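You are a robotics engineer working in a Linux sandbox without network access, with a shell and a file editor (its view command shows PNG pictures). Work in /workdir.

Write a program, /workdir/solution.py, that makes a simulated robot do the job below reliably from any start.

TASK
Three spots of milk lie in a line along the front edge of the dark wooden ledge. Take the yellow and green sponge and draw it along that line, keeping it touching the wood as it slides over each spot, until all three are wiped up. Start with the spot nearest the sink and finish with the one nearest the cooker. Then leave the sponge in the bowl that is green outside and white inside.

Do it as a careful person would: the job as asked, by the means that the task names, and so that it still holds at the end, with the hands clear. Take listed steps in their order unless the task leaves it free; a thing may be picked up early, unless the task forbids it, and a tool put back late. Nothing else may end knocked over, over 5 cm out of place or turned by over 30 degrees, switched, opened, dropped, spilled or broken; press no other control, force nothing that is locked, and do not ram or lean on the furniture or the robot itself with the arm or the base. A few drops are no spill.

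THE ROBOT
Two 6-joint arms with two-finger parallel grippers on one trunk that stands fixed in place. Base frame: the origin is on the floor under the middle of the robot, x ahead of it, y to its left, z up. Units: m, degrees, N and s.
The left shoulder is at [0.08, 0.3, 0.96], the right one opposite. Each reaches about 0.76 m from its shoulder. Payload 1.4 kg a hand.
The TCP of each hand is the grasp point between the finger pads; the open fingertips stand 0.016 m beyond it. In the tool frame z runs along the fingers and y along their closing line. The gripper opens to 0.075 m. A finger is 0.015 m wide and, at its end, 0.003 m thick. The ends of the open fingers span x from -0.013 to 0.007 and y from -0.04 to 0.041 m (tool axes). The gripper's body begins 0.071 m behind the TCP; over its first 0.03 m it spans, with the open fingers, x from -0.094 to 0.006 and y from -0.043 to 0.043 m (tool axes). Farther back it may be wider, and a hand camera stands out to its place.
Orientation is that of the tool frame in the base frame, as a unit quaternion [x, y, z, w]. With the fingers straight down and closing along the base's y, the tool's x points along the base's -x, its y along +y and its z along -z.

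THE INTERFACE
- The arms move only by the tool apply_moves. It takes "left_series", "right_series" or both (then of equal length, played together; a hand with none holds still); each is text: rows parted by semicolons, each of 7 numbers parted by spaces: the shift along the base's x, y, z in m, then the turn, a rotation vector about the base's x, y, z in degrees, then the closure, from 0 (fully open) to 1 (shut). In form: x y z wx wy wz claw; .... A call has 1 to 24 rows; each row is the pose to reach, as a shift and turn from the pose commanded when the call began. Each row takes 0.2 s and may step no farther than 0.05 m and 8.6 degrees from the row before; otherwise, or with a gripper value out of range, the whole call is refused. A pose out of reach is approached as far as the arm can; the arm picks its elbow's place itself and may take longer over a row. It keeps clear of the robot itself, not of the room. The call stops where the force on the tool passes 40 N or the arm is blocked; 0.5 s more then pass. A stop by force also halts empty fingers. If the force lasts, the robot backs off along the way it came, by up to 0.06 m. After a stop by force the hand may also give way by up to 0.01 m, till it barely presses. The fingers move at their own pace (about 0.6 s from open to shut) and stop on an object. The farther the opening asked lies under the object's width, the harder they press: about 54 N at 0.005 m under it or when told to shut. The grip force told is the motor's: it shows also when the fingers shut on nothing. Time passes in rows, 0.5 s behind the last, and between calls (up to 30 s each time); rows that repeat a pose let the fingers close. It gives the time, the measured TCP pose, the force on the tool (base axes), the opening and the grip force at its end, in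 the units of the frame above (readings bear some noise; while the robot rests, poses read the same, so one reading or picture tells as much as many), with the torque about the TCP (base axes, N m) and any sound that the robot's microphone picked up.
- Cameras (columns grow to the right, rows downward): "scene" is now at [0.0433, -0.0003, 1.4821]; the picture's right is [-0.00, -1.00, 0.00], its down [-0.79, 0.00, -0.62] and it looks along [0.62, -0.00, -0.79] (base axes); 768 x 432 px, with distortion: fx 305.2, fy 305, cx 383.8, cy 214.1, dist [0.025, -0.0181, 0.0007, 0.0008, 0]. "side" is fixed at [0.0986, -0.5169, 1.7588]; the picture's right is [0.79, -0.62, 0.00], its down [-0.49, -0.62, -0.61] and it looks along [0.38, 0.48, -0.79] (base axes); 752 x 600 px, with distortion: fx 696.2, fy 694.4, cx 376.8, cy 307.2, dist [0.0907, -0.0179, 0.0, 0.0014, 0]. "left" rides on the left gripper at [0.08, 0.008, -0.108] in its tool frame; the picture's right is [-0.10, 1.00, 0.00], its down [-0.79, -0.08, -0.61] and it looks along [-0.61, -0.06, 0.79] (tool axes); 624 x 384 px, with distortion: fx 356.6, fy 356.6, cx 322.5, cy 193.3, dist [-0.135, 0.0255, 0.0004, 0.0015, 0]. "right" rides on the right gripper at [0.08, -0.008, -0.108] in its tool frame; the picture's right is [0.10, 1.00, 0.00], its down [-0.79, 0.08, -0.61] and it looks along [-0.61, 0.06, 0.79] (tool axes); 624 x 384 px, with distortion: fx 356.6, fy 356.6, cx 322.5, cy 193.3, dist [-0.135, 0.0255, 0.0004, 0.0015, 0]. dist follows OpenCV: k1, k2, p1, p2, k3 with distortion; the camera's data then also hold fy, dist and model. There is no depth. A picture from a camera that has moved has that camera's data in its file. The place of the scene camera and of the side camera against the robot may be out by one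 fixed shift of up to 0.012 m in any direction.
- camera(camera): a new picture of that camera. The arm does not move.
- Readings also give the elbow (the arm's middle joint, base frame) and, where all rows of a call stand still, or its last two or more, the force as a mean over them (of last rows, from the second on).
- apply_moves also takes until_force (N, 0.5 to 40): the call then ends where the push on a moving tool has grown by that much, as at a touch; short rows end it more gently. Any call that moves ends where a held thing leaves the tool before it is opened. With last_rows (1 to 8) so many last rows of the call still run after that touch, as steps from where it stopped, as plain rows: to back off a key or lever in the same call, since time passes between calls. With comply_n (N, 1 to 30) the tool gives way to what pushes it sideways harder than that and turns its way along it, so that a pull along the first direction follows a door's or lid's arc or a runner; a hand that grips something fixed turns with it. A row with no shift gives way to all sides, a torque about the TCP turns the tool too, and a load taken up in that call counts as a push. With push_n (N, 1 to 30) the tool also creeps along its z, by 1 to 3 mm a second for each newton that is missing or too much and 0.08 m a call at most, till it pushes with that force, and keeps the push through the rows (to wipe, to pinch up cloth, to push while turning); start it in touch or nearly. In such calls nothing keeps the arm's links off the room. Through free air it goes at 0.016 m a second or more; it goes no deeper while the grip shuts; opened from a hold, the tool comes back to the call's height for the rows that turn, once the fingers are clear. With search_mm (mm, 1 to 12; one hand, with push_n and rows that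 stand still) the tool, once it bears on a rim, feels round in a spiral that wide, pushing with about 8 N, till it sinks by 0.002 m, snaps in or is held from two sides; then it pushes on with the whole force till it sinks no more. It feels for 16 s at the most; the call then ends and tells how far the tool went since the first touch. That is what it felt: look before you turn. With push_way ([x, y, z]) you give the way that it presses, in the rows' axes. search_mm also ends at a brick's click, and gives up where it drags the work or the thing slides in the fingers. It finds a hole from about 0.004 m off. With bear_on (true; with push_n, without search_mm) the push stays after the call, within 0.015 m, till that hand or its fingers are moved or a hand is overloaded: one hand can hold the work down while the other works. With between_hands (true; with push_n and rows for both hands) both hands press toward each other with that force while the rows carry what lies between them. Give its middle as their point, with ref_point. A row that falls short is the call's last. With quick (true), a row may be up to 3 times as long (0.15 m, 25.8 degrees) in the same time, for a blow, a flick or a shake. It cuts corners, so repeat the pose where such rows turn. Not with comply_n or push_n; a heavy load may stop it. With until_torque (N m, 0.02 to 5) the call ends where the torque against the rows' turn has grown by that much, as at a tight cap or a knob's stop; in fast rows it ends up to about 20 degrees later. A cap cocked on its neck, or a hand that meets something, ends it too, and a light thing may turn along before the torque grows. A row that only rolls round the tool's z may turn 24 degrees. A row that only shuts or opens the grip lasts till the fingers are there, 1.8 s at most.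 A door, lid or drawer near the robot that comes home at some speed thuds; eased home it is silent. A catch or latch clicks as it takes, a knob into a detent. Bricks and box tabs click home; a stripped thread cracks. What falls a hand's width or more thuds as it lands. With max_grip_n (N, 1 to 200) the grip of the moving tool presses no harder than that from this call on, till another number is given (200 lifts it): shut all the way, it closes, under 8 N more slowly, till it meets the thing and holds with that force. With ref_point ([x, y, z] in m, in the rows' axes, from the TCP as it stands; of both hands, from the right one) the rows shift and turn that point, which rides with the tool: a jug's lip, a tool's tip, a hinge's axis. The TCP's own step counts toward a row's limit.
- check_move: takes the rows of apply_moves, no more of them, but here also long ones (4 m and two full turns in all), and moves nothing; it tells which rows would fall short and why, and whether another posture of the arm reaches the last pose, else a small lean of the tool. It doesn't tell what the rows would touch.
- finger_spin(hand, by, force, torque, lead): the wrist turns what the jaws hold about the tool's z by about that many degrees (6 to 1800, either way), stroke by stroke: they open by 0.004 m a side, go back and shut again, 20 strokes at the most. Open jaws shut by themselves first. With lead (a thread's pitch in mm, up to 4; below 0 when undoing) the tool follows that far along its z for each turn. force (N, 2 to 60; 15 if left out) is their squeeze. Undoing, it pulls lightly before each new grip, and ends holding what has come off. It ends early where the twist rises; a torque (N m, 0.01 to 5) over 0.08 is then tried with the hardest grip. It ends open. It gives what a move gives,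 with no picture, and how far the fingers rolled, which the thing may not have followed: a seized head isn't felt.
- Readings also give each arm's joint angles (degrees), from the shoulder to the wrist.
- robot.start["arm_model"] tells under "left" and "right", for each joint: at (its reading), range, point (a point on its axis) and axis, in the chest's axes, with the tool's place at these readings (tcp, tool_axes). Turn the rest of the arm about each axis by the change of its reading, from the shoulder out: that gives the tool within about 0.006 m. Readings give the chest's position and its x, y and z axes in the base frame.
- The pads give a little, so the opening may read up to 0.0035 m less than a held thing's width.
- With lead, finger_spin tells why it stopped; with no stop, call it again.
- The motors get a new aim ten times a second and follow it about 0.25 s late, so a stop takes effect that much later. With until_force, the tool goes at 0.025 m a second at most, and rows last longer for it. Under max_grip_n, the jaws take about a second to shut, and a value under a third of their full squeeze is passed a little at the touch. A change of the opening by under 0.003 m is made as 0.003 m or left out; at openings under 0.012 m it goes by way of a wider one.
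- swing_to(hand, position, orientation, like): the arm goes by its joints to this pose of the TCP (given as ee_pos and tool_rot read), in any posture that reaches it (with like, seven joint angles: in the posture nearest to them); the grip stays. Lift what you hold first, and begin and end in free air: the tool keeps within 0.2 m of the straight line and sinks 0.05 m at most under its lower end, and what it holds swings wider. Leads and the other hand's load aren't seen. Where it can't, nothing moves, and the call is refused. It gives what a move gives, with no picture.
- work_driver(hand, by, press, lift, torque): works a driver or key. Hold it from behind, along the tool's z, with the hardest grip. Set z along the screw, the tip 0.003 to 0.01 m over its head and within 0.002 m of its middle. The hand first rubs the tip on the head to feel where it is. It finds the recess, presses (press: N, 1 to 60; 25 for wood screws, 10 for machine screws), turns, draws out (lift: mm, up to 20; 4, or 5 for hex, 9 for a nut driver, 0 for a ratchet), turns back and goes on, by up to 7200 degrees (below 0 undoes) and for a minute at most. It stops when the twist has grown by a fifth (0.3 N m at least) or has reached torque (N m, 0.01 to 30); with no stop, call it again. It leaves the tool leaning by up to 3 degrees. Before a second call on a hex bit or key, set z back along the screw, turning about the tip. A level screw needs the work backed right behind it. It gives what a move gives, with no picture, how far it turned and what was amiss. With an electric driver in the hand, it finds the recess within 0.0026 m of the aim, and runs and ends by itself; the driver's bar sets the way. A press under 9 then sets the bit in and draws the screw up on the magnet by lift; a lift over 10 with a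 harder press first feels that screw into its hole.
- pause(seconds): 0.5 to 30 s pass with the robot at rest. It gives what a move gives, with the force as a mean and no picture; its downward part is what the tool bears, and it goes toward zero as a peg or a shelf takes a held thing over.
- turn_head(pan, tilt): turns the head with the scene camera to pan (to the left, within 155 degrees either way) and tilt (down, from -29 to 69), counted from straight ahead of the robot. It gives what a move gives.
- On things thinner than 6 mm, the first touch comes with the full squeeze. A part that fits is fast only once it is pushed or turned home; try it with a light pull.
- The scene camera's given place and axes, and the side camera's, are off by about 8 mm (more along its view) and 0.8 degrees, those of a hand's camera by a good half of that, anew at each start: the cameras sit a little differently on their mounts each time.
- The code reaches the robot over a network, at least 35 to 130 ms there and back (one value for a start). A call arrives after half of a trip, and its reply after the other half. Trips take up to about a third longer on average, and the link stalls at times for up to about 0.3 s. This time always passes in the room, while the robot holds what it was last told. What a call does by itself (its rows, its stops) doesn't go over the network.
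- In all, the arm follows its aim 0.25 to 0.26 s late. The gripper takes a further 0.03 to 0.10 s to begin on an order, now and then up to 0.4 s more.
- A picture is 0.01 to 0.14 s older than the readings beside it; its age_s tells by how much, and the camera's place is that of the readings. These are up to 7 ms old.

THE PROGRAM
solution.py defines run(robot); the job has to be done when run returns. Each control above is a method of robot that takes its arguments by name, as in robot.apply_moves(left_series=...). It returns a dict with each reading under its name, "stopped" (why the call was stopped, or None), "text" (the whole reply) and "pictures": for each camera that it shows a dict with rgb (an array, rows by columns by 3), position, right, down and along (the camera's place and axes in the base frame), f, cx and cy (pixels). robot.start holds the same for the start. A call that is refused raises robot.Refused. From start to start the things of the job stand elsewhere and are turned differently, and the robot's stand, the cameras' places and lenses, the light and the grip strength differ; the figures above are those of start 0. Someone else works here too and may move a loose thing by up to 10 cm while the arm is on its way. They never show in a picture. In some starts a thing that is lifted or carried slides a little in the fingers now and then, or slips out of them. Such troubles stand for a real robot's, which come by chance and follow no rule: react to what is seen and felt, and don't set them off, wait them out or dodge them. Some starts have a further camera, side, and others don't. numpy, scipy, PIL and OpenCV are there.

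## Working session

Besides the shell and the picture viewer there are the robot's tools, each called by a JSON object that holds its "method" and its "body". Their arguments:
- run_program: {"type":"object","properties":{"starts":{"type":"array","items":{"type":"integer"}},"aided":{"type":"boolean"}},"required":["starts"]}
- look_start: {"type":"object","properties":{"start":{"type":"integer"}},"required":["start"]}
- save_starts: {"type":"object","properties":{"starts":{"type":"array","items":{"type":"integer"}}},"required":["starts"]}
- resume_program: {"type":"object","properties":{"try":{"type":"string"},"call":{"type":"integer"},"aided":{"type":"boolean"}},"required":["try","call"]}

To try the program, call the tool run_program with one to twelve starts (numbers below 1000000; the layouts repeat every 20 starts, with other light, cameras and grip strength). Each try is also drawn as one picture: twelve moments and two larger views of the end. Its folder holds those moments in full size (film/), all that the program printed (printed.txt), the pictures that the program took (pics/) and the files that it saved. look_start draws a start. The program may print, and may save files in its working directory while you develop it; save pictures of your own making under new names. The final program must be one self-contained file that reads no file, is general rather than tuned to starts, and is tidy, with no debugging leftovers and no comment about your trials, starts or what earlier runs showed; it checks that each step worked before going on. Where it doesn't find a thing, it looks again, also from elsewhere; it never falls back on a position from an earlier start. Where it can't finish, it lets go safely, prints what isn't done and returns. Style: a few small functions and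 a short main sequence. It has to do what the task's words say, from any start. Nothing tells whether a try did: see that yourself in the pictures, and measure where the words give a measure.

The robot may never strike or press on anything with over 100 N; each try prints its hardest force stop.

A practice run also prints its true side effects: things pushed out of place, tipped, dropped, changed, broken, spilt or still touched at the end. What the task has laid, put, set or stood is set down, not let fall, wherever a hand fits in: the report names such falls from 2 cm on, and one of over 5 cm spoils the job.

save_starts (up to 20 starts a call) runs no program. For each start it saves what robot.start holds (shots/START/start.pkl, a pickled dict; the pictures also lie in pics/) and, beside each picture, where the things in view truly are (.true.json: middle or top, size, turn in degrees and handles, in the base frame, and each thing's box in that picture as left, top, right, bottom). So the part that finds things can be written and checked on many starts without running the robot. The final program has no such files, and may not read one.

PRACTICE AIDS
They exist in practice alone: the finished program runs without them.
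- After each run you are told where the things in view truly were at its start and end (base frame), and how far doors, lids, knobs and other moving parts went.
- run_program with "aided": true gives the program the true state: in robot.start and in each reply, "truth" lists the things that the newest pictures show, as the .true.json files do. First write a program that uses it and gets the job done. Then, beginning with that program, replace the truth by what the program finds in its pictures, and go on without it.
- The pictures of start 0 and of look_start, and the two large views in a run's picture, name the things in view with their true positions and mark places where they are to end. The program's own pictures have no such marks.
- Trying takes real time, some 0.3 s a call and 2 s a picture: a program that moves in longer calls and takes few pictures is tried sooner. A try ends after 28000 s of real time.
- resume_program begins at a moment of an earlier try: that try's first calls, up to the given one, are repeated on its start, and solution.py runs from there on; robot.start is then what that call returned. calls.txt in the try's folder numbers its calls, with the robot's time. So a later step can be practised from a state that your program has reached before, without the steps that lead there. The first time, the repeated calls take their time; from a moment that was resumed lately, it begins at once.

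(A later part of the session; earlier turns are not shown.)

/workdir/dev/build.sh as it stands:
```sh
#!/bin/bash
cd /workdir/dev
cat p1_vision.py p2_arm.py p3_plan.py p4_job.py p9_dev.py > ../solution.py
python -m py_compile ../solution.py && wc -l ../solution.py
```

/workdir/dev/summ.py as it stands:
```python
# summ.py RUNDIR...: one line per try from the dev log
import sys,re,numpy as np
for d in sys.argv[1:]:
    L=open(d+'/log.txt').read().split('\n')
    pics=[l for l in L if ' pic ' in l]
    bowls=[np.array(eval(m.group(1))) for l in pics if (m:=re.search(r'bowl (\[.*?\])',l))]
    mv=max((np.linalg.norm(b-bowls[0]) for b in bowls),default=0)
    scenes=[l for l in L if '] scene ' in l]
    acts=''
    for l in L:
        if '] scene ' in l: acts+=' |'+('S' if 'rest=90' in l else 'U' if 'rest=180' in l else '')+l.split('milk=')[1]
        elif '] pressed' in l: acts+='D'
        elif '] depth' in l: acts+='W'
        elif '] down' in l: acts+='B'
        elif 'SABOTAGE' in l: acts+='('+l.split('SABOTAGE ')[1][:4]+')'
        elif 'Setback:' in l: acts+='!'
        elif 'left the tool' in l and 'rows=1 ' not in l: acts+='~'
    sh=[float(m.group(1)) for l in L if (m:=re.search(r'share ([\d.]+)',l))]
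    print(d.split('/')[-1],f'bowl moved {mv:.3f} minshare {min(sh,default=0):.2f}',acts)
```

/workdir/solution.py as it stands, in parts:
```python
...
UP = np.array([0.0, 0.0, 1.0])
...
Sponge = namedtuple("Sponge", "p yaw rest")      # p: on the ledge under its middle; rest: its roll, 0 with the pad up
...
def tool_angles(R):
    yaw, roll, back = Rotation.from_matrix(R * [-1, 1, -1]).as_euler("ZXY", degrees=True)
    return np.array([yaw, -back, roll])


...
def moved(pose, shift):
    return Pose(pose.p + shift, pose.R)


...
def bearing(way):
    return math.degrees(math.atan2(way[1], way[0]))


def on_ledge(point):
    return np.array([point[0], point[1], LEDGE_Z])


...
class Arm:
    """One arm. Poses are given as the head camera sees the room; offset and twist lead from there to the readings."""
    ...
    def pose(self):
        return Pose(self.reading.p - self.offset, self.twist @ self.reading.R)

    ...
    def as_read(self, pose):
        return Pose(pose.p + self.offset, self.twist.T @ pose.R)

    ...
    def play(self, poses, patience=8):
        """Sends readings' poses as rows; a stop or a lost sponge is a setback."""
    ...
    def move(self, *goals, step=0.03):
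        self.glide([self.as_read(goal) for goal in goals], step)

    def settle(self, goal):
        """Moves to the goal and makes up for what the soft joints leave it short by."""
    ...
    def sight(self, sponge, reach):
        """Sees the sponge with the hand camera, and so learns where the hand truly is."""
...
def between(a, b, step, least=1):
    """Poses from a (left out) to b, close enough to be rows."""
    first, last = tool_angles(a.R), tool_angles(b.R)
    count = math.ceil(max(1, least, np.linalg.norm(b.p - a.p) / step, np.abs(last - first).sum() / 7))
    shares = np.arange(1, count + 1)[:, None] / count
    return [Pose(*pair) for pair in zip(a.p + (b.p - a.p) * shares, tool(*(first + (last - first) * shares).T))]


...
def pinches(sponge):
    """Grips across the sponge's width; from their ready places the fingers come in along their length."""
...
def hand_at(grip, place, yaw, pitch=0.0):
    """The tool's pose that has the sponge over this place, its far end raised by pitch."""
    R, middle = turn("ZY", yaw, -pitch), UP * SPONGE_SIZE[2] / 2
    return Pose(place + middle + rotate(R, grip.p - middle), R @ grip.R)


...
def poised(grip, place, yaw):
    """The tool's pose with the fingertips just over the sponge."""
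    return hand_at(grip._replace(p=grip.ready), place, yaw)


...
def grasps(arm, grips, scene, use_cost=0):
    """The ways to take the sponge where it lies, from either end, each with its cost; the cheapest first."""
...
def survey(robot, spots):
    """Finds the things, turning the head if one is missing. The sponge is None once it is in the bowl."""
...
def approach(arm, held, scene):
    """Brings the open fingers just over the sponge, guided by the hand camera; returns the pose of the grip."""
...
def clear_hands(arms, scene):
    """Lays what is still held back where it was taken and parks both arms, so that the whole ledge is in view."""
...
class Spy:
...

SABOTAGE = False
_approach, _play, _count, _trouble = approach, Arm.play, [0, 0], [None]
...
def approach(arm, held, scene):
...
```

{"method": "run_program", "body": {"starts": [1020,131,90,1010,1015,141,158,155,150,157], "aided": true}}

```text
start 1020: the program ran to its end; ended at 189 s after 120 calls; force stops 0; side effects: none; picture: runs/042_start1020/film.png
truly, at the start (base frame, m): sponge middle [0.447, -0.117, 0.926]; cereal bowl middle [0.54, -0.319, 0.944], turned 118.0 degrees; spinach leaf middle [0.746, 0.272, 0.918], turned -69.0 degrees; seasoning jar middle [0.693, 0.088, 0.973], turned -20.0 degrees
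truly, at the end (base frame, m): sponge middle [0.54, -0.321, 0.95]; cereal bowl middle [0.54, -0.319, 0.944], turned 118.0 degrees
truly, parts that move: salt canister spout turns from 0 (shut) to 60 (open) degrees: -0 at the start, -0 to -0 on the way, -0 at the end; seasoning jar flip lid turns from 0 (shut) to 150 (open) degrees: -0 at the start, -0 to -0 on the way, -0 at the end

start 131: the program ran to its end; ended at 160 s after 106 calls; force stops 0; side effects: none; picture: runs/042_start131/film.png
truly, at the start (base frame, m): sponge middle [0.539, -0.12, 0.926]; cereal bowl middle [0.548, -0.305, 0.944], turned 158.0 degrees; spinach leaf middle [0.746, 0.272, 0.918], turned -69.0 degrees; seasoning jar middle [0.693, 0.088, 0.973], turned -20.0 degrees
truly, at the end (base frame, m): sponge middle [0.546, -0.305, 0.951]; cereal bowl middle [0.548, -0.305, 0.944], turned 158.0 degrees
truly, parts that move: salt canister spout turns from 0 (shut) to 60 (open) degrees: -0 at the start, -0 to -0 on the way, -0 at the end; seasoning jar flip lid turns from 0 (shut) to 150 (open) degrees: -0 at the start, -0 to -0 on the way, -0 at the end

start 90: the program ran to its end; ended at 162 s after 105 calls; force stops 0; side effects: none; picture: runs/042_start90/film.png
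truly, at the start (base frame, m): sponge middle [0.495, -0.034, 0.926]; cereal bowl middle [0.668, -0.113, 0.944], turned -10.0 degrees
truly, at the end (base frame, m): sponge middle [0.672, -0.116, 0.951]; cereal bowl middle [0.667, -0.116, 0.944], turned -9.0 degrees
truly, parts that move: salt canister spout turns from 0 (shut) to 60 (open) degrees: -0 at the start, -0 to -0 on the way, -0 at the end; seasoning jar flip lid turns from 0 (shut) to 150 (open) degrees: -0 at the start, -0 to -0 on the way, -0 at the end
Setback: the sponge is too far for this grip

start 1010: the program ran to its end; ended at 141 s after 97 calls; force stops 0; side effects: none; picture: runs/042_start1010/film.png
truly, at the start (base frame, m): sponge middle [0.495, -0.034, 0.926]; cereal bowl middle [0.668, -0.113, 0.944], turned -10.0 degrees
truly, at the end (base frame, m): sponge middle [0.671, -0.115, 0.951]; cereal bowl middle [0.667, -0.115, 0.944], turned -9.0 degrees
truly, parts that move: salt canister spout turns from 0 (shut) to 60 (open) degrees: -0 at the start, -0 to -0 on the way, -0 at the end; seasoning jar flip lid turns from 0 (shut) to 150 (open) degrees: -0 at the start, -0 to -0 on the way, -0 at the end

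start 1015: the program ran to its end; ended at 197 s after 127 calls; force stops 0; side effects: none; picture: runs/042_start1015/film.png
truly, at the start (base frame, m): sponge middle [0.517, 0.015, 0.926]; cereal bowl middle [0.59, -0.181, 0.944], turned 86.0 degrees; seasoning jar middle [0.693, 0.238, 0.973], turned -20.0 degrees; seasoning jar flip lid middle [0.693, 0.238, 1.04], turned to -0.0 degrees (shut 0.0, open 150.0); spinach leaf middle [0.722, -0.417, 0.979], turned 10.0 degrees
truly, at the end (base frame, m): sponge middle [0.591, -0.184, 0.951]; cereal bowl middle [0.59, -0.181, 0.944], turned 86.0 degrees; spinach leaf middle [0.722, -0.417, 0.979], turned 10.0 degrees; spinach leaf middle [0.729, -0.43, 0.98], turned -169.0 degrees; spinach leaf middle [0.73, -0.462, 0.974], turned -140.0 degrees
truly, parts that move: seasoning jar flip lid turns from 0 (shut) to 150 (open) degrees: -0 at the start, -0 to -0 on the way, -0 at the end; salt canister spout turns from 0 (shut) to 60 (open) degrees: -0 at the start, -0 to -0 on the way, -0 at the end
Setback: the sponge is too far for this grip

start 141: the program ran to its end; ended at 201 s after 122 calls; force stops 0; side effects: none; picture: runs/042_start141/film.png
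truly, at the start (base frame, m): sponge middle [0.559, -0.03, 0.926]; cereal bowl middle [0.51, -0.236, 0.944], turned -1.0 degrees; seasoning jar middle [0.693, 0.188, 0.973], turned -20.0 degrees; seasoning jar flip lid middle [0.693, 0.188, 1.04], turned to -0.0 degrees (shut 0.0, open 150.0); spinach leaf middle [0.746, 0.372, 0.918], turned -69.0 degrees
truly, at the end (base frame, m): sponge middle [0.506, -0.239, 0.951]; cereal bowl middle [0.51, -0.236, 0.944], turned -1.0 degrees; spinach leaf middle [0.722, -0.467, 0.979], turned 10.0 degrees; spinach leaf middle [0.729, -0.48, 0.98], turned -169.0 degrees
truly, parts that move: seasoning jar flip lid turns from 0 (shut) to 150 (open) degrees: -0 at the start, -0 to -0 on the way, -0 at the end; salt canister spout turns from 0 (shut) to 60 (open) degrees: -0 at the start, -0 to -0 on the way, -0 at the end
Setback: the sponge is too far for this grip
Setback: the sponge is too far for this grip

start 158: the program ran to its end; ended at 163 s after 105 calls; force stops 0; side effects: none; picture: runs/042_start158/film.png
truly, at the start (base frame, m): sponge middle [0.51, -0.151, 0.926]; cereal bowl middle [0.678, -0.261, 0.944], turned 82.0 degrees
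truly, at the end (base frame, m): sponge middle [0.682, -0.262, 0.951]; cereal bowl middle [0.678, -0.261, 0.944], turned 81.0 degrees
truly, parts that move: salt canister spout turns from 0 (shut) to 60 (open) degrees: -0 at the start, -0 to -0 on the way, -0 at the end; seasoning jar flip lid turns from 0 (shut) to 150 (open) degrees: -0 at the start, -0 to -0 on the way, -0 at the end; egg carton lid turns from 0 (shut) to 165 (open) degrees: 6.9 at the start, 6.9 to 6.9 on the way, 6.9 at the end

start 155: the program ran to its end; ended at 188 s after 120 calls; force stops 0; side effects: none; picture: runs/042_start155/film.png
truly, at the start (base frame, m): sponge middle [0.517, 0.015, 0.926]; cereal bowl middle [0.59, -0.181, 0.944], turned 86.0 degrees; seasoning jar middle [0.693, 0.238, 0.973], turned -20.0 degrees; seasoning jar flip lid middle [0.693, 0.238, 1.04], turned to -0.0 degrees (shut 0.0, open 150.0); spinach leaf middle [0.722, -0.417, 0.979], turned 10.0 degrees
truly, at the end (base frame, m): sponge middle [0.591, -0.184, 0.951]; cereal bowl middle [0.59, -0.181, 0.944], turned 86.0 degrees; spinach leaf middle [0.722, -0.417, 0.979], turned 10.0 degrees
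truly, parts that move: seasoning jar flip lid turns from 0 (shut) to 150 (open) degrees: -0 at the start, -0 to -0 on the way, -0 at the end; salt canister spout turns from 0 (shut) to 60 (open) degrees: -0 at the start, -0 to -0 on the way, -0 at the end

start 150: the program ran to its end; ended at 147 s after 93 calls; force stops 0; side effects: none; picture: runs/042_start150/film.png
truly, at the start (base frame, m): sponge middle [0.495, -0.034, 0.926]; cereal bowl middle [0.668, -0.113, 0.944], turned -10.0 degrees
truly, at the end (base frame, m): sponge middle [0.664, -0.122, 0.951]; cereal bowl middle [0.666, -0.117, 0.944], turned -9.0 degrees
truly, parts that move: salt canister spout turns from 0 (shut) to 60 (open) degrees: -0 at the start, -0 to -0 on the way, -0 at the end; seasoning jar flip lid turns from 0 (shut) to 150 (open) degrees: -0 at the start, -0 to -0 on the way, -0 at the end

start 157: the program ran to its end; ended at 150 s after 97 calls; force stops 0; side effects: none; picture: runs/042_start157/film.png
truly, at the start (base frame, m): sponge middle [0.439, -0.096, 0.926]; cereal bowl middle [0.456, -0.24, 0.944], turned 71.0 degrees; spinach leaf middle [0.722, -0.517, 0.979], turned 10.0 degrees; spinach leaf middle [0.741, -0.514, 0.948], turned 135.0 degrees; spinach leaf middle [0.729, -0.53, 0.98], turned -169.0 degrees; spinach leaf middle [0.739, -0.49, 0.971], turned -47.0 degrees; spinach leaf middle [0.741, -0.518, 0.954], turned 171.0 degrees; spinach leaf middle [0.75, -0.473, 0.964], turned 161.0 degrees; spinach leaf middle [0.743, -0.479, 0.977], turned -42.0 degrees; spinach leaf middle [0.73, -0.562, 0.974], turned -140.0 degrees; spinach leaf middle [0.758, -0.474, 0.969], turned -26.0 degrees;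 spinach leaf middle [0.767, -0.458, 0.973], turned 107.0 degrees; spinach leaf middle [0.768, -0.465, 0.975], turned 104.0 degrees; spinach leaf middle [0.754, -0.59, 0.972], turned -126.0 degrees; spinach leaf middle [0.779, -0.514, 0.971], turned -22.0 degrees; frying pan middle [0.724, -0.547, 0.979], turned -78.0 degrees
truly, at the end (base frame, m): sponge middle [0.455, -0.241, 0.95]; cereal bowl middle [0.456, -0.24, 0.944], turned 71.0 degrees
truly, parts that move: salt canister spout turns from 0 (shut) to 60 (open) degrees: -0 at the start, -0 to -0 on the way, -0 at the end; seasoning jar flip lid turns from 0 (shut) to 150 (open) degrees: -0 at the start, -0 to -0 on the way, -0 at the end
Setback: the sponge is too far for this grip
```

```bash
cd /workdir/dev; python summ.py ../runs/042_*; grep -h clings ../runs/042_*/log.txt | awk '{print $(NF-3),$(NF-2),$(NF-1),$NF}' | tr '\n' ';'; echo; cat t35.py
```

```text
042_start1010 bowl moved 0.002 minshare 0.96  |3W |0B |0
042_start1015 bowl moved 0.000 minshare 0.99  |3! |3 |3W |0B |0
042_start1020 bowl moved 0.000 minshare 1.00  |3 |3~W~~ |0B |0
042_start131 bowl moved 0.000 minshare 0.89  |3D |3W |0B |0
042_start141 bowl moved 0.000 minshare 0.96  |3! |3! |3D |3W |0B |0
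042_start150 bowl moved 0.004 minshare 0.89  |3W |0B |0
042_start155 bowl moved 0.000 minshare 0.97  |3 |3W |0B |0
042_start157 bowl moved 0.000 minshare 0.96  |3! |3W |0B |0
042_start158 bowl moved 0.000 minshare 0.94  |3D |3W |0B |0
042_start90 bowl moved 0.003 minshare 0.95  |3! |3W |0B |0
left 6897 879 0;right 1206 713 259;right 7788 4200 11;left 8013 745 51;right 449 590 2;right 6512 250 0;left 8579 6171 410;right 4302 817 24;right 336 157 0;left 8111 1357 178;right 3690 666 3;right 5071 319 0;left 8123 691 13;right 3590 3836 6;left 8542 1905 0;right 1062 1106 69;right 7795 1710 0;left 5588 638 8;right 425 485 0;left 8348 2222 9;right 4717 240 3;right 241 307 0;left 8839 4451 1;right 614 824 93;left 7110 3819 0;right 1120 1037 204;
# one row a try: first look, three moments of the stroke, last look
import sys,glob,cv2,numpy as np,itertools
rows=[]
for d in sys.argv[1:]:
    P=sorted(glob.glob(d+'/pics/*.png'))[1:];P=[p for p in P if '/000_' not in p]
    S=[p for p in P if 'scene' in p];run=max((list(g) for k,g in itertools.groupby(P,lambda p:'scene' in p) if k),key=len)
    ims=[cv2.imread(p)[95:245,215:645] for p in (S[0],run[3],run[4],run[5],S[-1])]
    ims=[cv2.resize(np.clip(i*(95/i.mean()),0,255).astype(np.uint8),(330,115),interpolation=cv2.INTER_AREA) for i in ims]
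    cv2.putText(ims[0],d.split('start')[-1],(3,108),0,.5,(0,255,255),1);rows.append(np.hstack(ims))
cv2.imwrite('v.png',np.vstack(rows))
```

```bash
cd /workdir/dev; ./build.sh; sed -i 's/^SABOTAGE = False/SABOTAGE = True/' ../solution.py
```

```text
1149 ../solution.py
```

{"method": "run_program", "body": {"starts": [160,163,164,165,167,169,171,174,176,179], "aided": true}}

```text
start 160: the program ran to its end; ended at 233 s after 150 calls; force stops 0; side effects: none; picture: runs/043_start160/film.png
truly, at the start (base frame, m): sponge middle [0.447, -0.117, 0.926]; cereal bowl middle [0.54, -0.319, 0.944], turned 118.0 degrees; spinach leaf middle [0.746, 0.272, 0.918], turned -69.0 degrees; seasoning jar middle [0.693, 0.088, 0.973], turned -20.0 degrees
truly, at the end (base frame, m): sponge middle [0.541, -0.32, 0.96]; cereal bowl middle [0.54, -0.319, 0.944], turned 118.0 degrees
truly, parts that move: salt canister spout turns from 0 (shut) to 60 (open) degrees: -0 at the start, -0 to -0 on the way, -0 at the end; seasoning jar flip lid turns from 0 (shut) to 150 (open) degrees: -0 at the start, -0 to -0 on the way, -0 at the end
Setback: the sponge does not lie where it was seen

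start 163: the program ran to its end; ended at 185 s after 119 calls; force stops 0; side effects: none; picture: runs/043_start163/film.png
truly, at the start (base frame, m): sponge middle [0.533, 0.037, 0.926]; cereal bowl middle [0.456, -0.15, 0.944], turned 68.0 degrees; spinach leaf middle [0.672, -0.467, 0.979], turned 10.0 degrees; spinach leaf middle [0.679, -0.48, 0.98], turned -169.0 degrees; spinach leaf middle [0.689, -0.44, 0.971], turned -47.0 degrees; spinach leaf middle [0.693, -0.429, 0.977], turned -42.0 degrees; spinach leaf middle [0.68, -0.512, 0.974], turned -140.0 degrees; spinach leaf middle [0.692, -0.524, 0.967], turned -154.0 degrees; spinach leaf middle [0.717, -0.408, 0.973], turned 107.0 degrees; spinach leaf middle [0.718, -0.415, 0.975], turned 104.0 degrees; spinach leaf middle [0.704, -0.54, 0.972], turned -126.0 degrees; frying pan middle [0.674, -0.497, 0.979], turned -78.0 degrees; spinach leaf middle [0.729, -0.464, 0.971], turned -22.0 degrees; spinach leaf middle [0.712, -0.536, 0.973], turned -133.0 degrees; spinach leaf middle [0.736, -0.497, 0.982], turned 121.0 degrees; spinach leaf middle [0.736, -0.482, 0.98], turned -57.0 degrees
truly, at the end (base frame, m): sponge middle [0.436, -0.164, 0.962]; cereal bowl middle [0.456, -0.15, 0.944], turned 68.0 degrees; spinach leaf middle [0.672, -0.467, 0.979], turned 10.0 degrees; spinach leaf middle [0.679, -0.48, 0.98], turned -169.0 degrees; spinach leaf middle [0.689, -0.44, 0.971], turned -47.0 degrees; spinach leaf middle [0.693, -0.429, 0.977], turned -42.0 degrees; spinach leaf middle [0.68, -0.512, 0.974], turned -140.0 degrees; spinach leaf middle [0.692, -0.524, 0.967], turned -154.0 degrees; spinach leaf middle [0.717, -0.408, 0.973], turned 107.0 degrees; spinach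 leaf middle [0.718, -0.415, 0.975], turned 104.0 degrees; spinach leaf middle [0.704, -0.54, 0.972], turned -126.0 degrees; spinach leaf middle [0.712, -0.536, 0.973], turned -133.0 degrees; spinach leaf middle [0.729, -0.464, 0.971], turned -22.0 degrees
truly, parts that move: seasoning jar flip lid turns from 0 (shut) to 150 (open) degrees: -0 at the start, -0 to -0 on the way, -0 at the end; salt canister spout turns from 0 (shut) to 60 (open) degrees: -0 at the start, -0 to -0 on the way, -0 at the end
Setback: something has been moved, at or near the sponge

start 164: the program ran to its end; ended at 174 s after 110 calls; force stops 0; side effects: none; picture: runs/043_start164/film.png
truly, at the start (base frame, m): sponge middle [0.631, -0.108, 0.926]; cereal bowl middle [0.619, -0.294, 0.944], turned 89.0 degrees
truly, at the end (base frame, m): sponge middle [0.62, -0.297, 0.951]; cereal bowl middle [0.619, -0.294, 0.944], turned 89.0 degrees
truly, parts that move: salt canister spout turns from 0 (shut) to 60 (open) degrees: -0 at the start, -0 to -0 on the way, -0 at the end; seasoning jar flip lid turns from 0 (shut) to 150 (open) degrees: -0 at the start, -0 to -0 on the way, -0 at the end

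start 165: the program ran to its end; ended at 149 s after 97 calls; force stops 0; side effects: none; picture: runs/043_start165/film.png
truly, at the start (base frame, m): sponge middle [0.503, -0.057, 0.926]; cereal bowl middle [0.52, -0.212, 0.944], turned 11.0 degrees; seasoning jar middle [0.693, 0.138, 0.973], turned -20.0 degrees; spinach leaf middle [0.746, 0.322, 0.918], turned -69.0 degrees; seasoning jar flip lid middle [0.693, 0.138, 1.04], turned to -0.0 degrees (shut 0.0, open 150.0)
truly, at the end (base frame, m): sponge middle [0.518, -0.204, 0.951]; cereal bowl middle [0.52, -0.212, 0.944], turned 11.0 degrees
truly, parts that move: seasoning jar flip lid turns from 0 (shut) to 150 (open) degrees: -0 at the start, -0 to -0 on the way, -0 at the end; salt canister spout turns from 0 (shut) to 60 (open) degrees: -0 at the start, -0 to -0 on the way, -0 at the end

start 167: the program ran to its end; ended at 172 s after 110 calls; force stops 0; side effects: none; picture: runs/043_start167/film.png
truly, at the start (base frame, m): sponge middle [0.579, 0.012, 0.926]; cereal bowl middle [0.572, -0.18, 0.944], turned -32.0 degrees; seasoning jar middle [0.693, 0.188, 0.973], turned -20.0 degrees; seasoning jar flip lid middle [0.693, 0.188, 1.04], turned to -0.0 degrees (shut 0.0, open 150.0); spinach leaf middle [0.746, 0.372, 0.918], turned -69.0 degrees
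truly, at the end (base frame, m): sponge middle [0.571, -0.18, 0.95]; cereal bowl middle [0.572, -0.18, 0.944], turned -32.0 degrees
truly, parts that move: seasoning jar flip lid turns from 0 (shut) to 150 (open) degrees: -0 at the start, -0 to -0 on the way, -0 at the end; salt canister spout turns from 0 (shut) to 60 (open) degrees: -0 at the start, -0 to -0 on the way, -0 at the end

start 169: the program ran to its end; ended at 144 s after 103 calls; force stops 0; side effects: none; picture: runs/043_start169/film.png
truly, at the start (base frame, m): sponge middle [0.473, -0.028, 0.926]; cereal bowl middle [0.516, -0.178, 0.944], turned -88.0 degrees; seasoning jar middle [0.693, 0.188, 0.973], turned -20.0 degrees; seasoning jar flip lid middle [0.693, 0.188, 1.04], turned to -0.0 degrees (shut 0.0, open 150.0); spinach leaf middle [0.746, 0.372, 0.918], turned -69.0 degrees
truly, at the end (base frame, m): sponge middle [0.518, -0.18, 0.951]; cereal bowl middle [0.516, -0.178, 0.944], turned -88.0 degrees; spinach leaf middle [0.722, -0.467, 0.979], turned 10.0 degrees; spinach leaf middle [0.729, -0.48, 0.98], turned -169.0 degrees
truly, parts that move: seasoning jar flip lid turns from 0 (shut) to 150 (open) degrees: -0 at the start, -0 to -0 on the way, -0 at the end; salt canister spout turns from 0 (shut) to 60 (open) degrees: -0 at the start, -0 to -0 on the way, -0 at the end

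start 171: the program ran to its end; ended at 225 s after 146 calls; force stops 0; side effects: none; picture: runs/043_start171/film.png
truly, at the start (base frame, m): sponge middle [0.539, -0.12, 0.926]; cereal bowl middle [0.548, -0.305, 0.944], turned 158.0 degrees; spinach leaf middle [0.746, 0.272, 0.918], turned -69.0 degrees; seasoning jar middle [0.693, 0.088, 0.973], turned -20.0 degrees
truly, at the end (base frame, m): sponge middle [0.55, -0.305, 0.96]; cereal bowl middle [0.548, -0.305, 0.944], turned 158.0 degrees
truly, parts that move: salt canister spout turns from 0 (shut) to 60 (open) degrees: -0 at the start, -0 to -0 on the way, -0 at the end; seasoning jar flip lid turns from 0 (shut) to 150 (open) degrees: -0 at the start, -0 to -0 on the way, -0 at the end
Setback: the fingers did not get the sponge

start 174: the program ran to its end; ended at 158 s after 113 calls; force stops 0; side effects: none; picture: runs/043_start174/film.png
truly, at the start (base frame, m): sponge middle [0.476, -0.049, 0.926]; cereal bowl middle [0.52, -0.22, 0.944], turned -124.0 degrees; seasoning jar middle [0.693, 0.138, 0.973], turned -20.0 degrees; spinach leaf middle [0.746, 0.322, 0.918], turned -69.0 degrees; seasoning jar flip lid middle [0.693, 0.138, 1.04], turned to -0.0 degrees (shut 0.0, open 150.0)
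truly, at the end (base frame, m): sponge middle [0.521, -0.222, 0.95]; cereal bowl middle [0.52, -0.22, 0.944], turned -124.0 degrees
truly, parts that move: seasoning jar flip lid turns from 0 (shut) to 150 (open) degrees: -0 at the start, -0 to -0 on the way, -0 at the end; salt canister spout turns from 0 (shut) to 60 (open) degrees: -0 at the start, -0 to -0 on the way, -0 at the end

start 176: the program ran to its end; ended at 175 s after 121 calls; force stops 0; side effects: none; picture: runs/043_start176/film.png
truly, at the start (base frame, m): sponge middle [0.486, -0.133, 0.926]; cereal bowl middle [0.665, -0.276, 0.944], turned -81.0 degrees; spinach leaf middle [0.796, 0.272, 0.918], turned -69.0 degrees; seasoning jar middle [0.743, 0.088, 0.973], turned -20.0 degrees; seasoning jar flip lid middle [0.743, 0.088, 1.04], turned to -0.0 degrees (shut 0.0, open 150.0)
truly, at the end (base frame, m): sponge middle [0.666, -0.276, 0.951]; cereal bowl middle [0.665, -0.276, 0.944], turned -81.0 degrees
truly, parts that move: seasoning jar flip lid turns from 0 (shut) to 150 (open) degrees: -0 at the start, -0 to -0 on the way, -0 at the end; salt canister spout turns from 0 (shut) to 60 (open) degrees: -0 at the start, -0 to -0 on the way, -0 at the end

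start 179: the program ran to its end; ended at 140 s after 89 calls; force stops 0; side effects: none; picture: runs/043_start179/film.png
truly, at the start (base frame, m): sponge middle [0.525, -0.074, 0.926]; cereal bowl middle [0.543, -0.27, 0.944], turned 170.0 degrees; seasoning jar middle [0.693, 0.138, 0.973], turned -20.0 degrees; spinach leaf middle [0.746, 0.322, 0.918], turned -69.0 degrees; seasoning jar flip lid middle [0.693, 0.138, 1.04], turned to -0.0 degrees (shut 0.0, open 150.0)
truly, at the end (base frame, m): sponge middle [0.541, -0.272, 0.951]; cereal bowl middle [0.543, -0.27, 0.944], turned 170.0 degrees
truly, parts that move: seasoning jar flip lid turns from 0 (shut) to 150 (open) degrees: -0 at the start, -0 to -0 on the way, -0 at the end; salt canister spout turns from 0 (shut) to 60 (open) degrees: -0 at the start, -0 to -0 on the way, -0 at the end
```

```bash
cd /workdir/dev; python summ.py ../runs/043_*; grep -h clings ../runs/043_*/log.txt | awk '{print $(NF-3),$(NF-2),$(NF-1),$NF}' | tr '\n' ';'
```

```text
043_start160 bowl moved 0.000 minshare 0.40 (plan) |3(roll)! |S3 |S3W |S0B |0
043_start163 bowl moved 0.000 minshare 1.00 (plan) |3(roll)! |3W |0~B |0
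043_start164 bowl moved 0.000 minshare 0.78 (plan) |3D |3(roll)W |0B |0
043_start165 bowl moved 0.000 minshare 0.96 (plan) |3(slip)W |0B |0
043_start167 bowl moved 0.000 minshare 0.93 (plan) |3D |3~W(slip) |0B |0
043_start169 bowl moved 0.000 minshare 0.99 (plan) |3(roll)W |0B |0
043_start171 bowl moved 0.000 minshare 0.74 (plan) |3D |3(roll)! |S3W |S0B |0
043_start174 bowl moved 0.000 minshare 0.96 (plan) |3(roll)W |0B |0
043_start176 bowl moved 0.000 minshare 0.95 (plan) |3 |3W(slip) |0B |0
043_start179 bowl moved 0.000 minshare 0.89 (plan) |3W |0(slip)~B |0
right 13455 10596 7652;right 13567 10927 8325;left 12707 10540 7834;left 12447 10362 8011;right 12018 10152 6438;left 9534 2762 12;right 7842 6662 4928;right 13368 6148 4353;right 6902 1971 0;left 8839 6072 834;right 349 343 1;left 8035 4271 230;right 4989 2248 229;left 5079 671 0;left 6722 664 0;right 443 2049 17;left 6068 3142 8;right 2531 445 4;right 3985 755 14;left 7145 7185 4436;left 11455 11631 8319;left 11684 10861 8441;right 12309 9821 6427;right 12407 9745 6560;left 7600 3238 184;right 3246 4001 39;right 7854 1912 286;left 9463 3155 46;right 637 383 18;left 7829 6016 214;right 2979 3011 47;
```

```bash
cd /workdir/dev; tail -42 ../runs/043_start163/log.txt | cut -c1-200; ls ../runs/043_start163/film
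```

```text
         #86 pic 21 right sponge [0.394, 0.064, 0.926] yaw 5 top 0.942 bowl [0.456, -0.15, 0.944]
[ 132.7] sight offset [20.   4.5 -2.4] twist [ 1.  -3.2 -1.7] share 1.000 right pose=[0.3187 0.0336 0.9974] ang=[ 3.  27.3  1.2] lag=[ 0.8 -2.6  1.5] F=[-3.3, -6.2, -4.0] w=0.075 gf=0.2
         #87 r rows=8 t=135.3 p=[0.3852, 0.0591, 0.97] ang=[ 5.8 21.7 -0.8] F=[-5.5, -5.1, -3.1] w=0.075 gf=0.1  
         #88 r rows=3 t=136.5 p=[0.3846, 0.0577, 0.9638] ang=[ 5.9 21.2 -1.1] F=[1.1, 2.9, 1.6] w=0.075 gf=0.0  
         #89 r rows=3 t=137.7 p=[0.3846, 0.0578, 0.9638] ang=[ 5.9 21.2 -1.1] F=[-2.4, -2.0, -1.7] w=0.075 gf=0.0  
         #90 pic 22 right sponge [0.394, 0.064, 0.926] yaw 5 top 0.942 bowl [0.456, -0.15, 0.944]
[ 137.7] sight offset [19.3  3.1 -2.7] twist [ 0.2 -3.2 -1.3] share 1.000 right pose=[0.3653 0.0547 0.9665] ang=[ 4.5 24.4 -1.1] lag=[ 0.4 -1.1  0. ] F=[-2.4, -2.0, -1.7] w=0.075 gf=0.0
         #91 pic 23 scene sponge [0.394, 0.064, 0.926] yaw 5 top 0.942 bowl [0.456, -0.15, 0.944]
         #92 r rows=6 t=140.1 p=[0.4, 0.0583, 0.9377] ang=[ 5.5 21.5  0.1] F=[-1.5, 0.8, 1.2] w=0.075 gf=0.0  
[ 140.1] entered right pose=[0.3807 0.0552 0.9404] ang=[ 4.2 24.7  0.1] lag=[ 1.  -0.3  6. ] F=[-1.5, 0.8, 1.2] w=0.075 gf=0.0
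         #93 r rows=2 t=141.1 p=[0.4, 0.0583, 0.9377] ang=[ 5.5 21.5  0.1] F=[-0.4, -0.4, 0.9] w=0.075 gf=0.0  
         #94 r rows=3 t=142.3 p=[0.4, 0.0583, 0.931] ang=[ 5.5 21.3  0. ] F=[1.0, 1.2, 1.6] w=0.075 gf=0.0  
         #95 r rows=1 t=143.5 p=[0.4002, 0.0589, 0.9314] ang=[ 5.5 21.3  0.1] F=[2.3, 4.2, 3.9] w=0.0322 gf=12.3  
         #96 r rows=3 t=144.5 p=[0.3999, 0.0592, 0.9318] ang=[ 5.5 21.5  0.2] F=[-0.1, -0.7, 0.9] w=0.0338 gf=11.0 stopped in row 1 (right hand): the held thing left the tool; the commanded pose is no
         #97 r rows=3 t=145.8 p=[0.3982, 0.0586, 0.9484] ang=[ 5.9 21.  -0.1] F=[-8.2, -10.0, -4.3] w=0.0338 gf=10.2  
         #98 r rows=5 t=147.4 p=[0.3801, 0.0377, 0.9552] ang=[ 5.9 20.  -0.8] F=[4.9, 4.7, 0.3] w=0.0338 gf=10.1  
         #99 r rows=3 t=148.6 p=[0.3791, 0.0367, 0.9573] ang=[ 5.9 20.2 -0.7] F=[1.9, 2.7, -1.3] w=0.0338 gf=10.2  
         #100 r rows=3 t=149.8 p=[0.3783, 0.0354, 0.9596] ang=[ 5.9 20.  -0.8] F=[1.3, 2.2, -1.2] w=0.0338 gf=10.4  
         #101 r rows=13 t=153.0 p=[0.4614, -0.1604, 1.0212] ang=[20.5 20.9  0.4] F=[-0.2, 0.5, -0.2] w=0.0338 gf=10.2  
         #102 r rows=2 t=154.0 p=[0.4615, -0.1604, 1.0211] ang=[20.5 20.9  0.4] F=[-2.6, -1.4, -1.0] w=0.0338 gf=10.1  
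         #103 pic 24 scene sponge [0.457, -0.158, 1.016] yaw 19 top 1.035 bowl [0.456, -0.15, 0.944]
[ 154.0] hover [ 0.004 -0.005  0.   ] miss -0.003 believed [ 0.446  -0.1622  1.0169]
[ 154.0] bowl over [ 0.448 -0.163  0.978] [ 0.447 -0.163  0.978] [19.4989  0.    ] 0.174
         #104 r rows=11 t=157.5 p=[0.4639, -0.1575, 0.9572] ang=[20.6 20.3  0.8] F=[5.5, 1.7, 2.8] w=0.0338 gf=10.0  
[ 157.5] down right pose=[ 0.4446 -0.1639  0.9599] ang=[19.3 23.4 -0.1] lag=[ 0.4  0.4 -2.5] F=[5.5, 1.7, 2.8] w=0.0338 gf=10.0
         #105 r rows=1 t=158.8 p=[0.4642, -0.1572, 0.9572] ang=[20.7 20.3  1. ] F=[1.5, 0.5, 0.4] w=0.075 gf=0.0  
         #106 r rows=11 t=161.6 p=[0.4405, -0.1651, 1.0165] ang=[20.7 19.5  0.9] F=[4.0, 1.4, -0.6] w=0.075 gf=0.2  
         #107 pic 25 right sponge [0.431, -0.159, 0.994] yaw 9 top 1.019 bowl [0.456, -0.15, 0.944]
         #108 r rows=6 t=163.7 p=[0.4415, -0.1645, 1.0455] ang=[20.8 19.7  0.7] F=[-8.7, -3.4, -5.6] w=0.075 gf=0.0  
         #109 pic 26 right sponge [0.428, -0.145, 0.962] yaw -6 top 1.006 bowl [0.456, -0.15, 0.944]
[ 163.7] clings right 7842 6662 4928
         #110 r rows=18 t=168.0 p=[0.4677, -0.1545, 0.9676] ang=[20.8 22.3  1.3] F=[-0.4, 0.6, 3.1] w=0.075 gf=0.0  
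         #111 r rows=12 t=171.0 p=[0.4403, -0.1648, 1.018] ang=[20.8 19.4  1.2] F=[-0.5, -0.4, -3.4] w=0.075 gf=0.0  
         #112 pic 27 right sponge [0.427, -0.15, 0.963] yaw 8 top 1.008 bowl [0.456, -0.15, 0.944]
         #113 r rows=6 t=172.9 p=[0.4391, -0.1651, 1.0466] ang=[20.8 19.4  1.4] F=[2.1, -0.1, 1.6] w=0.075 gf=0.1  
         #114 pic 28 right sponge [0.427, -0.15, 0.963] yaw 8 top 1.008 bowl [0.456, -0.15, 0.944]
[ 172.9] clings right 13368 6148 4353
         #115 r rows=18 t=177.2 p=[0.4681, -0.1545, 0.9667] ang=[20.8 22.2  1.3] F=[0.1, 0.5, 2.3] w=0.075 gf=0.1  
         #116 r rows=12 t=180.3 p=[0.4411, -0.165, 1.0172] ang=[20.7 19.4  1.3] F=[0.2, 0.6, -2.3] w=0.075 gf=0.0  
         #117 r rows=12 t=183.3 p=[0.293, -0.3927, 1.0177] ang=[-8.9 17.  -1.1] F=[1.5, 0.2, 1.2] w=0.075 gf=0.2  
         #119 pic 29 scene sponge [0.436, -0.164, 0.962] yaw 72 top 1.005 bowl [0.456, -0.15, 0.944]
[ 184.4] scene sponge=None bowl=[ 0.446 -0.163  0.978] spots=[[0.422, 0.337], [0.423, 0.214], [0.421, 0.091]] milk=0
00_0s.png
01_12s.png
02_32s.png
03_49s.png
04_62s.png
05_83s.png
06_96s.png
07_112s.png
08_126s.png
09_146s.png
10_173s.png
11_185s.png
```

View /workdir/runs/043_start163/film.png

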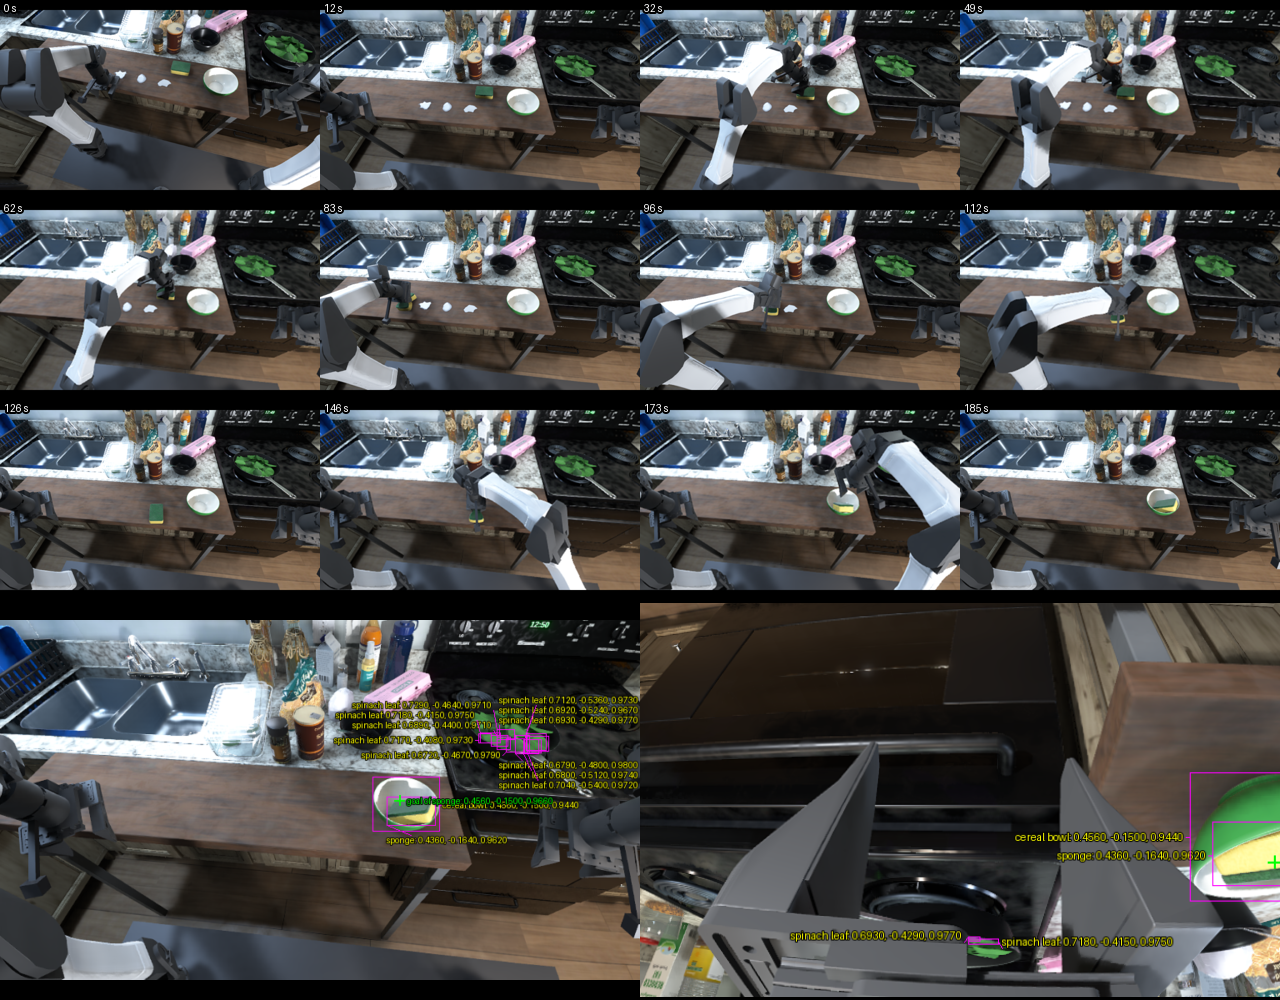

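```bash
cd /workdir/dev; cat > x_rub.py <<'E'


def run(robot):
    spy = Spy(robot)
    arms = Arm(spy, "left"), Arm(spy, "right")
    clear_hands(arms, None)
    scene = survey(spy, None)
    cost, held, arm = min(((*grasps(a, pinches(scene.sponge), scene)[0], a) for a in arms), key=lambda t: t[0])
    grip, sponge = held
    print(arm.side, tool_angles(grip.R).round(0), round(cost, 2))
    approach(arm, held, scene)
    rng, tally, origin = np.random.default_rng(int(robot.start["pictures"]["scene"]["rgb"].sum())), {}, sponge.p

    def true():
        r = spy.camera(camera=arm.side)
        t = [t for t in r["truth"] if t["name"] == "sponge"]
        t = t or [t for t in spy.camera(camera="scene")["truth"] if t["name"] == "sponge"]
        c = np.array(t[0]["corners"])[:, :2]
        e = sorted([c[1] - c[0], c[2] - c[1]], key=lambda v: -np.linalg.norm(v))[0]
        yaw = (bearing(e) - sponge.yaw + 90) % 180 - 90 + sponge.yaw
        return np.array(t[0]["centre"]), yaw

    try:
        for k in range(CYCLES):
            c, yaw = true()
            if abs(c[2] - 0.926) > 0.003:
                print("not lying", c)
                break
            sponge = Sponge(on_ledge(c), yaw, 0)
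            grasp, ready = hand_at(grip, sponge.p, yaw), poised(grip, sponge.p, yaw)
            for _ in range(2):
                arm.settle(ready)
                arm.sight(sponge, 0.02)
                if abs((arm.pose.p - ready.p) @ ready.R[:, 1]) < 0.002:
                    break
            arm.move(grasp, step=0.01)
            arm.settle(grasp)
            side = grasp.R[:, 1] * np.sign((origin - sponge.p) @ grasp.R[:, 1] + 1e-6)
            arm.settle(moved(grasp, side * 0.006))
            name = VARIANTS[k % len(VARIANTS)]
            down = arm.pose
            back = moved(down, UP * 0.008 - down.R[:, 2] * 0.065 + side * 0.012)
            variant(arm, name, down, back)
            z = true()[0][2]
            tally.setdefault(name, []).append(int(round((z - 0.926) * 1000)))
            for _ in range(3):
                if z < 0.93:
                    break
                arm.move(down, step=0.008)
                arm.move(moved(down, -side * 0.004), step=0.008)
                arm.move(moved(back, -side * 0.014), step=0.02)
                z = true()[0][2]
    except Exception as e:
        print("ended", repr(e))
    for name, zs in tally.items():
        print(name, zs)


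CYCLES = 27
VARIANTS = [0.008, 0.017, 0.04]


def variant(arm, step, down, back):
    arm.play(between(arm.aim, arm.as_read(back), step))
E
./build.sh; cat x_rub.py >> ../solution.py
```

```text
1149 ../solution.py
```

{"method": "run_program", "body": {"starts": [0,2,9,17], "aided": true}}

```text
start 0: the program ran to its end; ended at 130 s after 117 calls; force stops 0; side effects: sponge on the floor; sponge was laid on the spill, not wiped over it; picture: runs/044_start0/film.png
truly, at the start (base frame, m): sponge middle [0.447, -0.117, 0.926]; cereal bowl middle [0.54, -0.319, 0.944], turned 118.0 degrees; spinach leaf middle [0.746, 0.272, 0.918], turned -69.0 degrees; seasoning jar middle [0.693, 0.088, 0.973], turned -20.0 degrees
truly, at the end (base frame, m): sponge middle [0.337, -0.142, 0.044]; cereal bowl middle [0.54, -0.319, 0.944], turned 118.0 degrees; salt canister spout middle [0.722, -0.014, 1.047], turned to -0.0 degrees (shut 0.0, open 60.0); salt canister middle [0.73, 0.005, 0.979], turned -24.0 degrees; seasoning jar middle [0.693, 0.088, 0.973], turned -20.0 degrees; seasoning jar flip lid middle [0.693, 0.088, 1.04], turned to -0.0 degrees (shut 0.0, open 150.0); table fork middle [0.782, -0.132, 0.956], turned -50.0 degrees; black plastic bowl middle [0.807, -0.162, 0.939], turned -90.0 degrees
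truly, parts that move: salt canister spout turns from 0 (shut) to 60 (open) degrees: -0 at the start, -0 to -0 on the way, -0 at the end; seasoning jar flip lid turns from 0 (shut) to 150 (open) degrees: -0 at the start, -0 to -0 on the way, -0 at the end
right [-0. 30.  0.] 0.03
not lying [ 0.33  -0.138  0.157]
0.008 [0, 0, 0]
0.017 [0, 0, 0]
0.04 [0, 0, -464]

start 2: the program ran to its end; ended at 112 s after 96 calls; force stops 0; side effects: sponge on the floor; sponge was laid on the spill, not wiped over it; picture: runs/044_start2/film.png
truly, at the start (base frame, m): sponge middle [0.441, -0.038, 0.926]; cereal bowl middle [0.497, -0.203, 0.944], turned 104.0 degrees; seasoning jar middle [0.693, 0.188, 0.973], turned -20.0 degrees; seasoning jar flip lid middle [0.693, 0.188, 1.04], turned to -0.0 degrees (shut 0.0, open 150.0); spinach leaf middle [0.746, 0.372, 0.918], turned -69.0 degrees
truly, at the end (base frame, m): sponge middle [0.531, -0.155, 0.056]; cereal bowl middle [0.497, -0.203, 0.944], turned 104.0 degrees; salt canister spout middle [0.722, 0.086, 1.047], turned to -0.0 degrees (shut 0.0, open 60.0); salt canister middle [0.73, 0.105, 0.979], turned -24.0 degrees; table fork middle [0.782, -0.032, 0.956], turned -50.0 degrees; seasoning jar middle [0.693, 0.188, 0.973], turned -20.0 degrees; seasoning jar flip lid middle [0.693, 0.188, 1.04], turned to -0.0 degrees (shut 0.0, open 150.0); black plastic bowl middle [0.807, -0.062, 0.939], turned -90.0 degrees
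truly, parts that move: seasoning jar flip lid turns from 0 (shut) to 150 (open) degrees: -0 at the start, -0 to -0 on the way, -0 at the end; salt canister spout turns from 0 (shut) to 60 (open) degrees: -0 at the start, -0 to -0 on the way, -0 at the end
left [-0. 30.  0.] 0.03
not lying [ 0.512 -0.146  0.062]
0.008 [27, 0]
0.017 [0, -869]
0.04 [46]

start 9: the program ran to its end; ended at 387 s after 339 calls; force stops 0; side effects: sponge was laid on the spill, not wiped over it; picture: runs/044_start9/film.png
truly, at the start (base frame, m): sponge middle [0.473, -0.028, 0.926]; cereal bowl middle [0.516, -0.178, 0.944], turned -88.0 degrees; seasoning jar middle [0.693, 0.188, 0.973], turned -20.0 degrees; seasoning jar flip lid middle [0.693, 0.188, 1.04], turned to -0.0 degrees (shut 0.0, open 150.0); spinach leaf middle [0.746, 0.372, 0.918], turned -69.0 degrees
truly, at the end (base frame, m): sponge middle [0.395, 0.013, 0.926]; cereal bowl middle [0.516, -0.178, 0.944], turned -88.0 degrees; salt canister spout middle [0.722, 0.086, 1.047], turned to -0.0 degrees (shut 0.0, open 60.0); seasoning jar middle [0.693, 0.188, 0.973], turned -20.0 degrees; salt canister middle [0.73, 0.105, 0.979], turned -24.0 degrees; seasoning jar flip lid middle [0.693, 0.188, 1.04], turned to -0.0 degrees (shut 0.0, open 150.0); table fork middle [0.782, -0.032, 0.956], turned -50.0 degrees; black plastic bowl middle [0.807, -0.062, 0.939], turned -90.0 degrees
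truly, parts that move: seasoning jar flip lid turns from 0 (shut) to 150 (open) degrees: -0 at the start, -0 to -0 on the way, -0 at the end; salt canister spout turns from 0 (shut) to 60 (open) degrees: -0 at the start, -0 to -0 on the way, -0 at the end
left [-0. 30.  0.] 0.03
0.008 [0, 0, 0, 0, 0, 0, 0, 30, 0]
0.017 [0, 0, 0, 0, 0, 0, 0, 0, 0]
0.04 [0, 0, 0, 0, 0, 0, 0, 0, 0]

start 17: the program ran to its end; ended at 98 s after 86 calls; force stops 0; side effects: sponge on the floor; sponge was laid on the spill, not wiped over it; picture: runs/044_start17/film.png
truly, at the start (base frame, m): sponge middle [0.439, -0.096, 0.926]; cereal bowl middle [0.456, -0.24, 0.944], turned 71.0 degrees; spinach leaf middle [0.722, -0.517, 0.979], turned 10.0 degrees; spinach leaf middle [0.729, -0.53, 0.98], turned -169.0 degrees; spinach leaf middle [0.739, -0.49, 0.971], turned -47.0 degrees; spinach leaf middle [0.743, -0.479, 0.977], turned -42.0 degrees; spinach leaf middle [0.73, -0.562, 0.974], turned -140.0 degrees; spinach leaf middle [0.767, -0.458, 0.973], turned 107.0 degrees; spinach leaf middle [0.768, -0.465, 0.975], turned 104.0 degrees; spinach leaf middle [0.742, -0.574, 0.967], turned -154.0 degrees; spinach leaf middle [0.779, -0.514, 0.971], turned -22.0 degrees; spinach leaf middle [0.754, -0.59, 0.972], turned -126.0 degrees; frying pan middle [0.724, -0.547, 0.979], turned -78.0 degrees; seasoning jar middle [0.693, 0.138, 0.973], turned -20.0 degrees; spinach leaf middle [0.762, -0.586, 0.973], turned -133.0 degrees; spinach leaf middle [0.786, -0.532, 0.98], turned -57.0 degrees
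truly, at the end (base frame, m): sponge middle [0.364, 0.175, 0.016]; cereal bowl middle [0.491, -0.261, 0.944], turned 71.0 degrees; salt canister spout middle [0.722, 0.036, 1.047], turned to -0.0 degrees (shut 0.0, open 60.0); seasoning jar middle [0.693, 0.138, 0.973], turned -20.0 degrees; salt canister middle [0.73, 0.055, 0.979], turned -24.0 degrees; seasoning jar flip lid middle [0.693, 0.138, 1.04], turned to -0.0 degrees (shut 0.0, open 150.0); table fork middle [0.782, -0.082, 0.956], turned -50.0 degrees; black plastic bowl middle [0.807, -0.112, 0.939], turned -90.0 degrees
truly, parts that move: seasoning jar flip lid turns from 0 (shut) to 150 (open) degrees: -0 at the start, -0 to -0 on the way, -0 at the end; salt canister spout turns from 0 (shut) to 60 (open) degrees: -0 at the start, -0 to -0 on the way, -0 at the end
right [-0. 30.  0.] 0.03
not lying [0.364 0.175 0.016]
0.008 [0, 0, -906]
0.017 [0, 0]
0.04 [0, 0]
```

```bash
cd /workdir/dev; python - <<'E'
import glob,cv2,numpy as np
rows=[]
for d in ('044_start0','044_start2','044_start17'):
    P=[p for p in sorted(glob.glob(f'../runs/{d}/pics/*.png')) if 'scene' not in p and 'side' not in p][-12:]
    ims=[]
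    for p in P:
        im=cv2.resize(cv2.imread(p),None,fx=.42,fy=.42);cv2.putText(im,p.split('/')[-1][:3],(3,155),0,.6,(0,255,255),2);ims.append(im)
    rows+= [np.hstack(ims[:6]),np.hstack(ims[6:])]
cv2.imwrite('v.png',np.vstack(rows))
E
```

```text
(no output)
```

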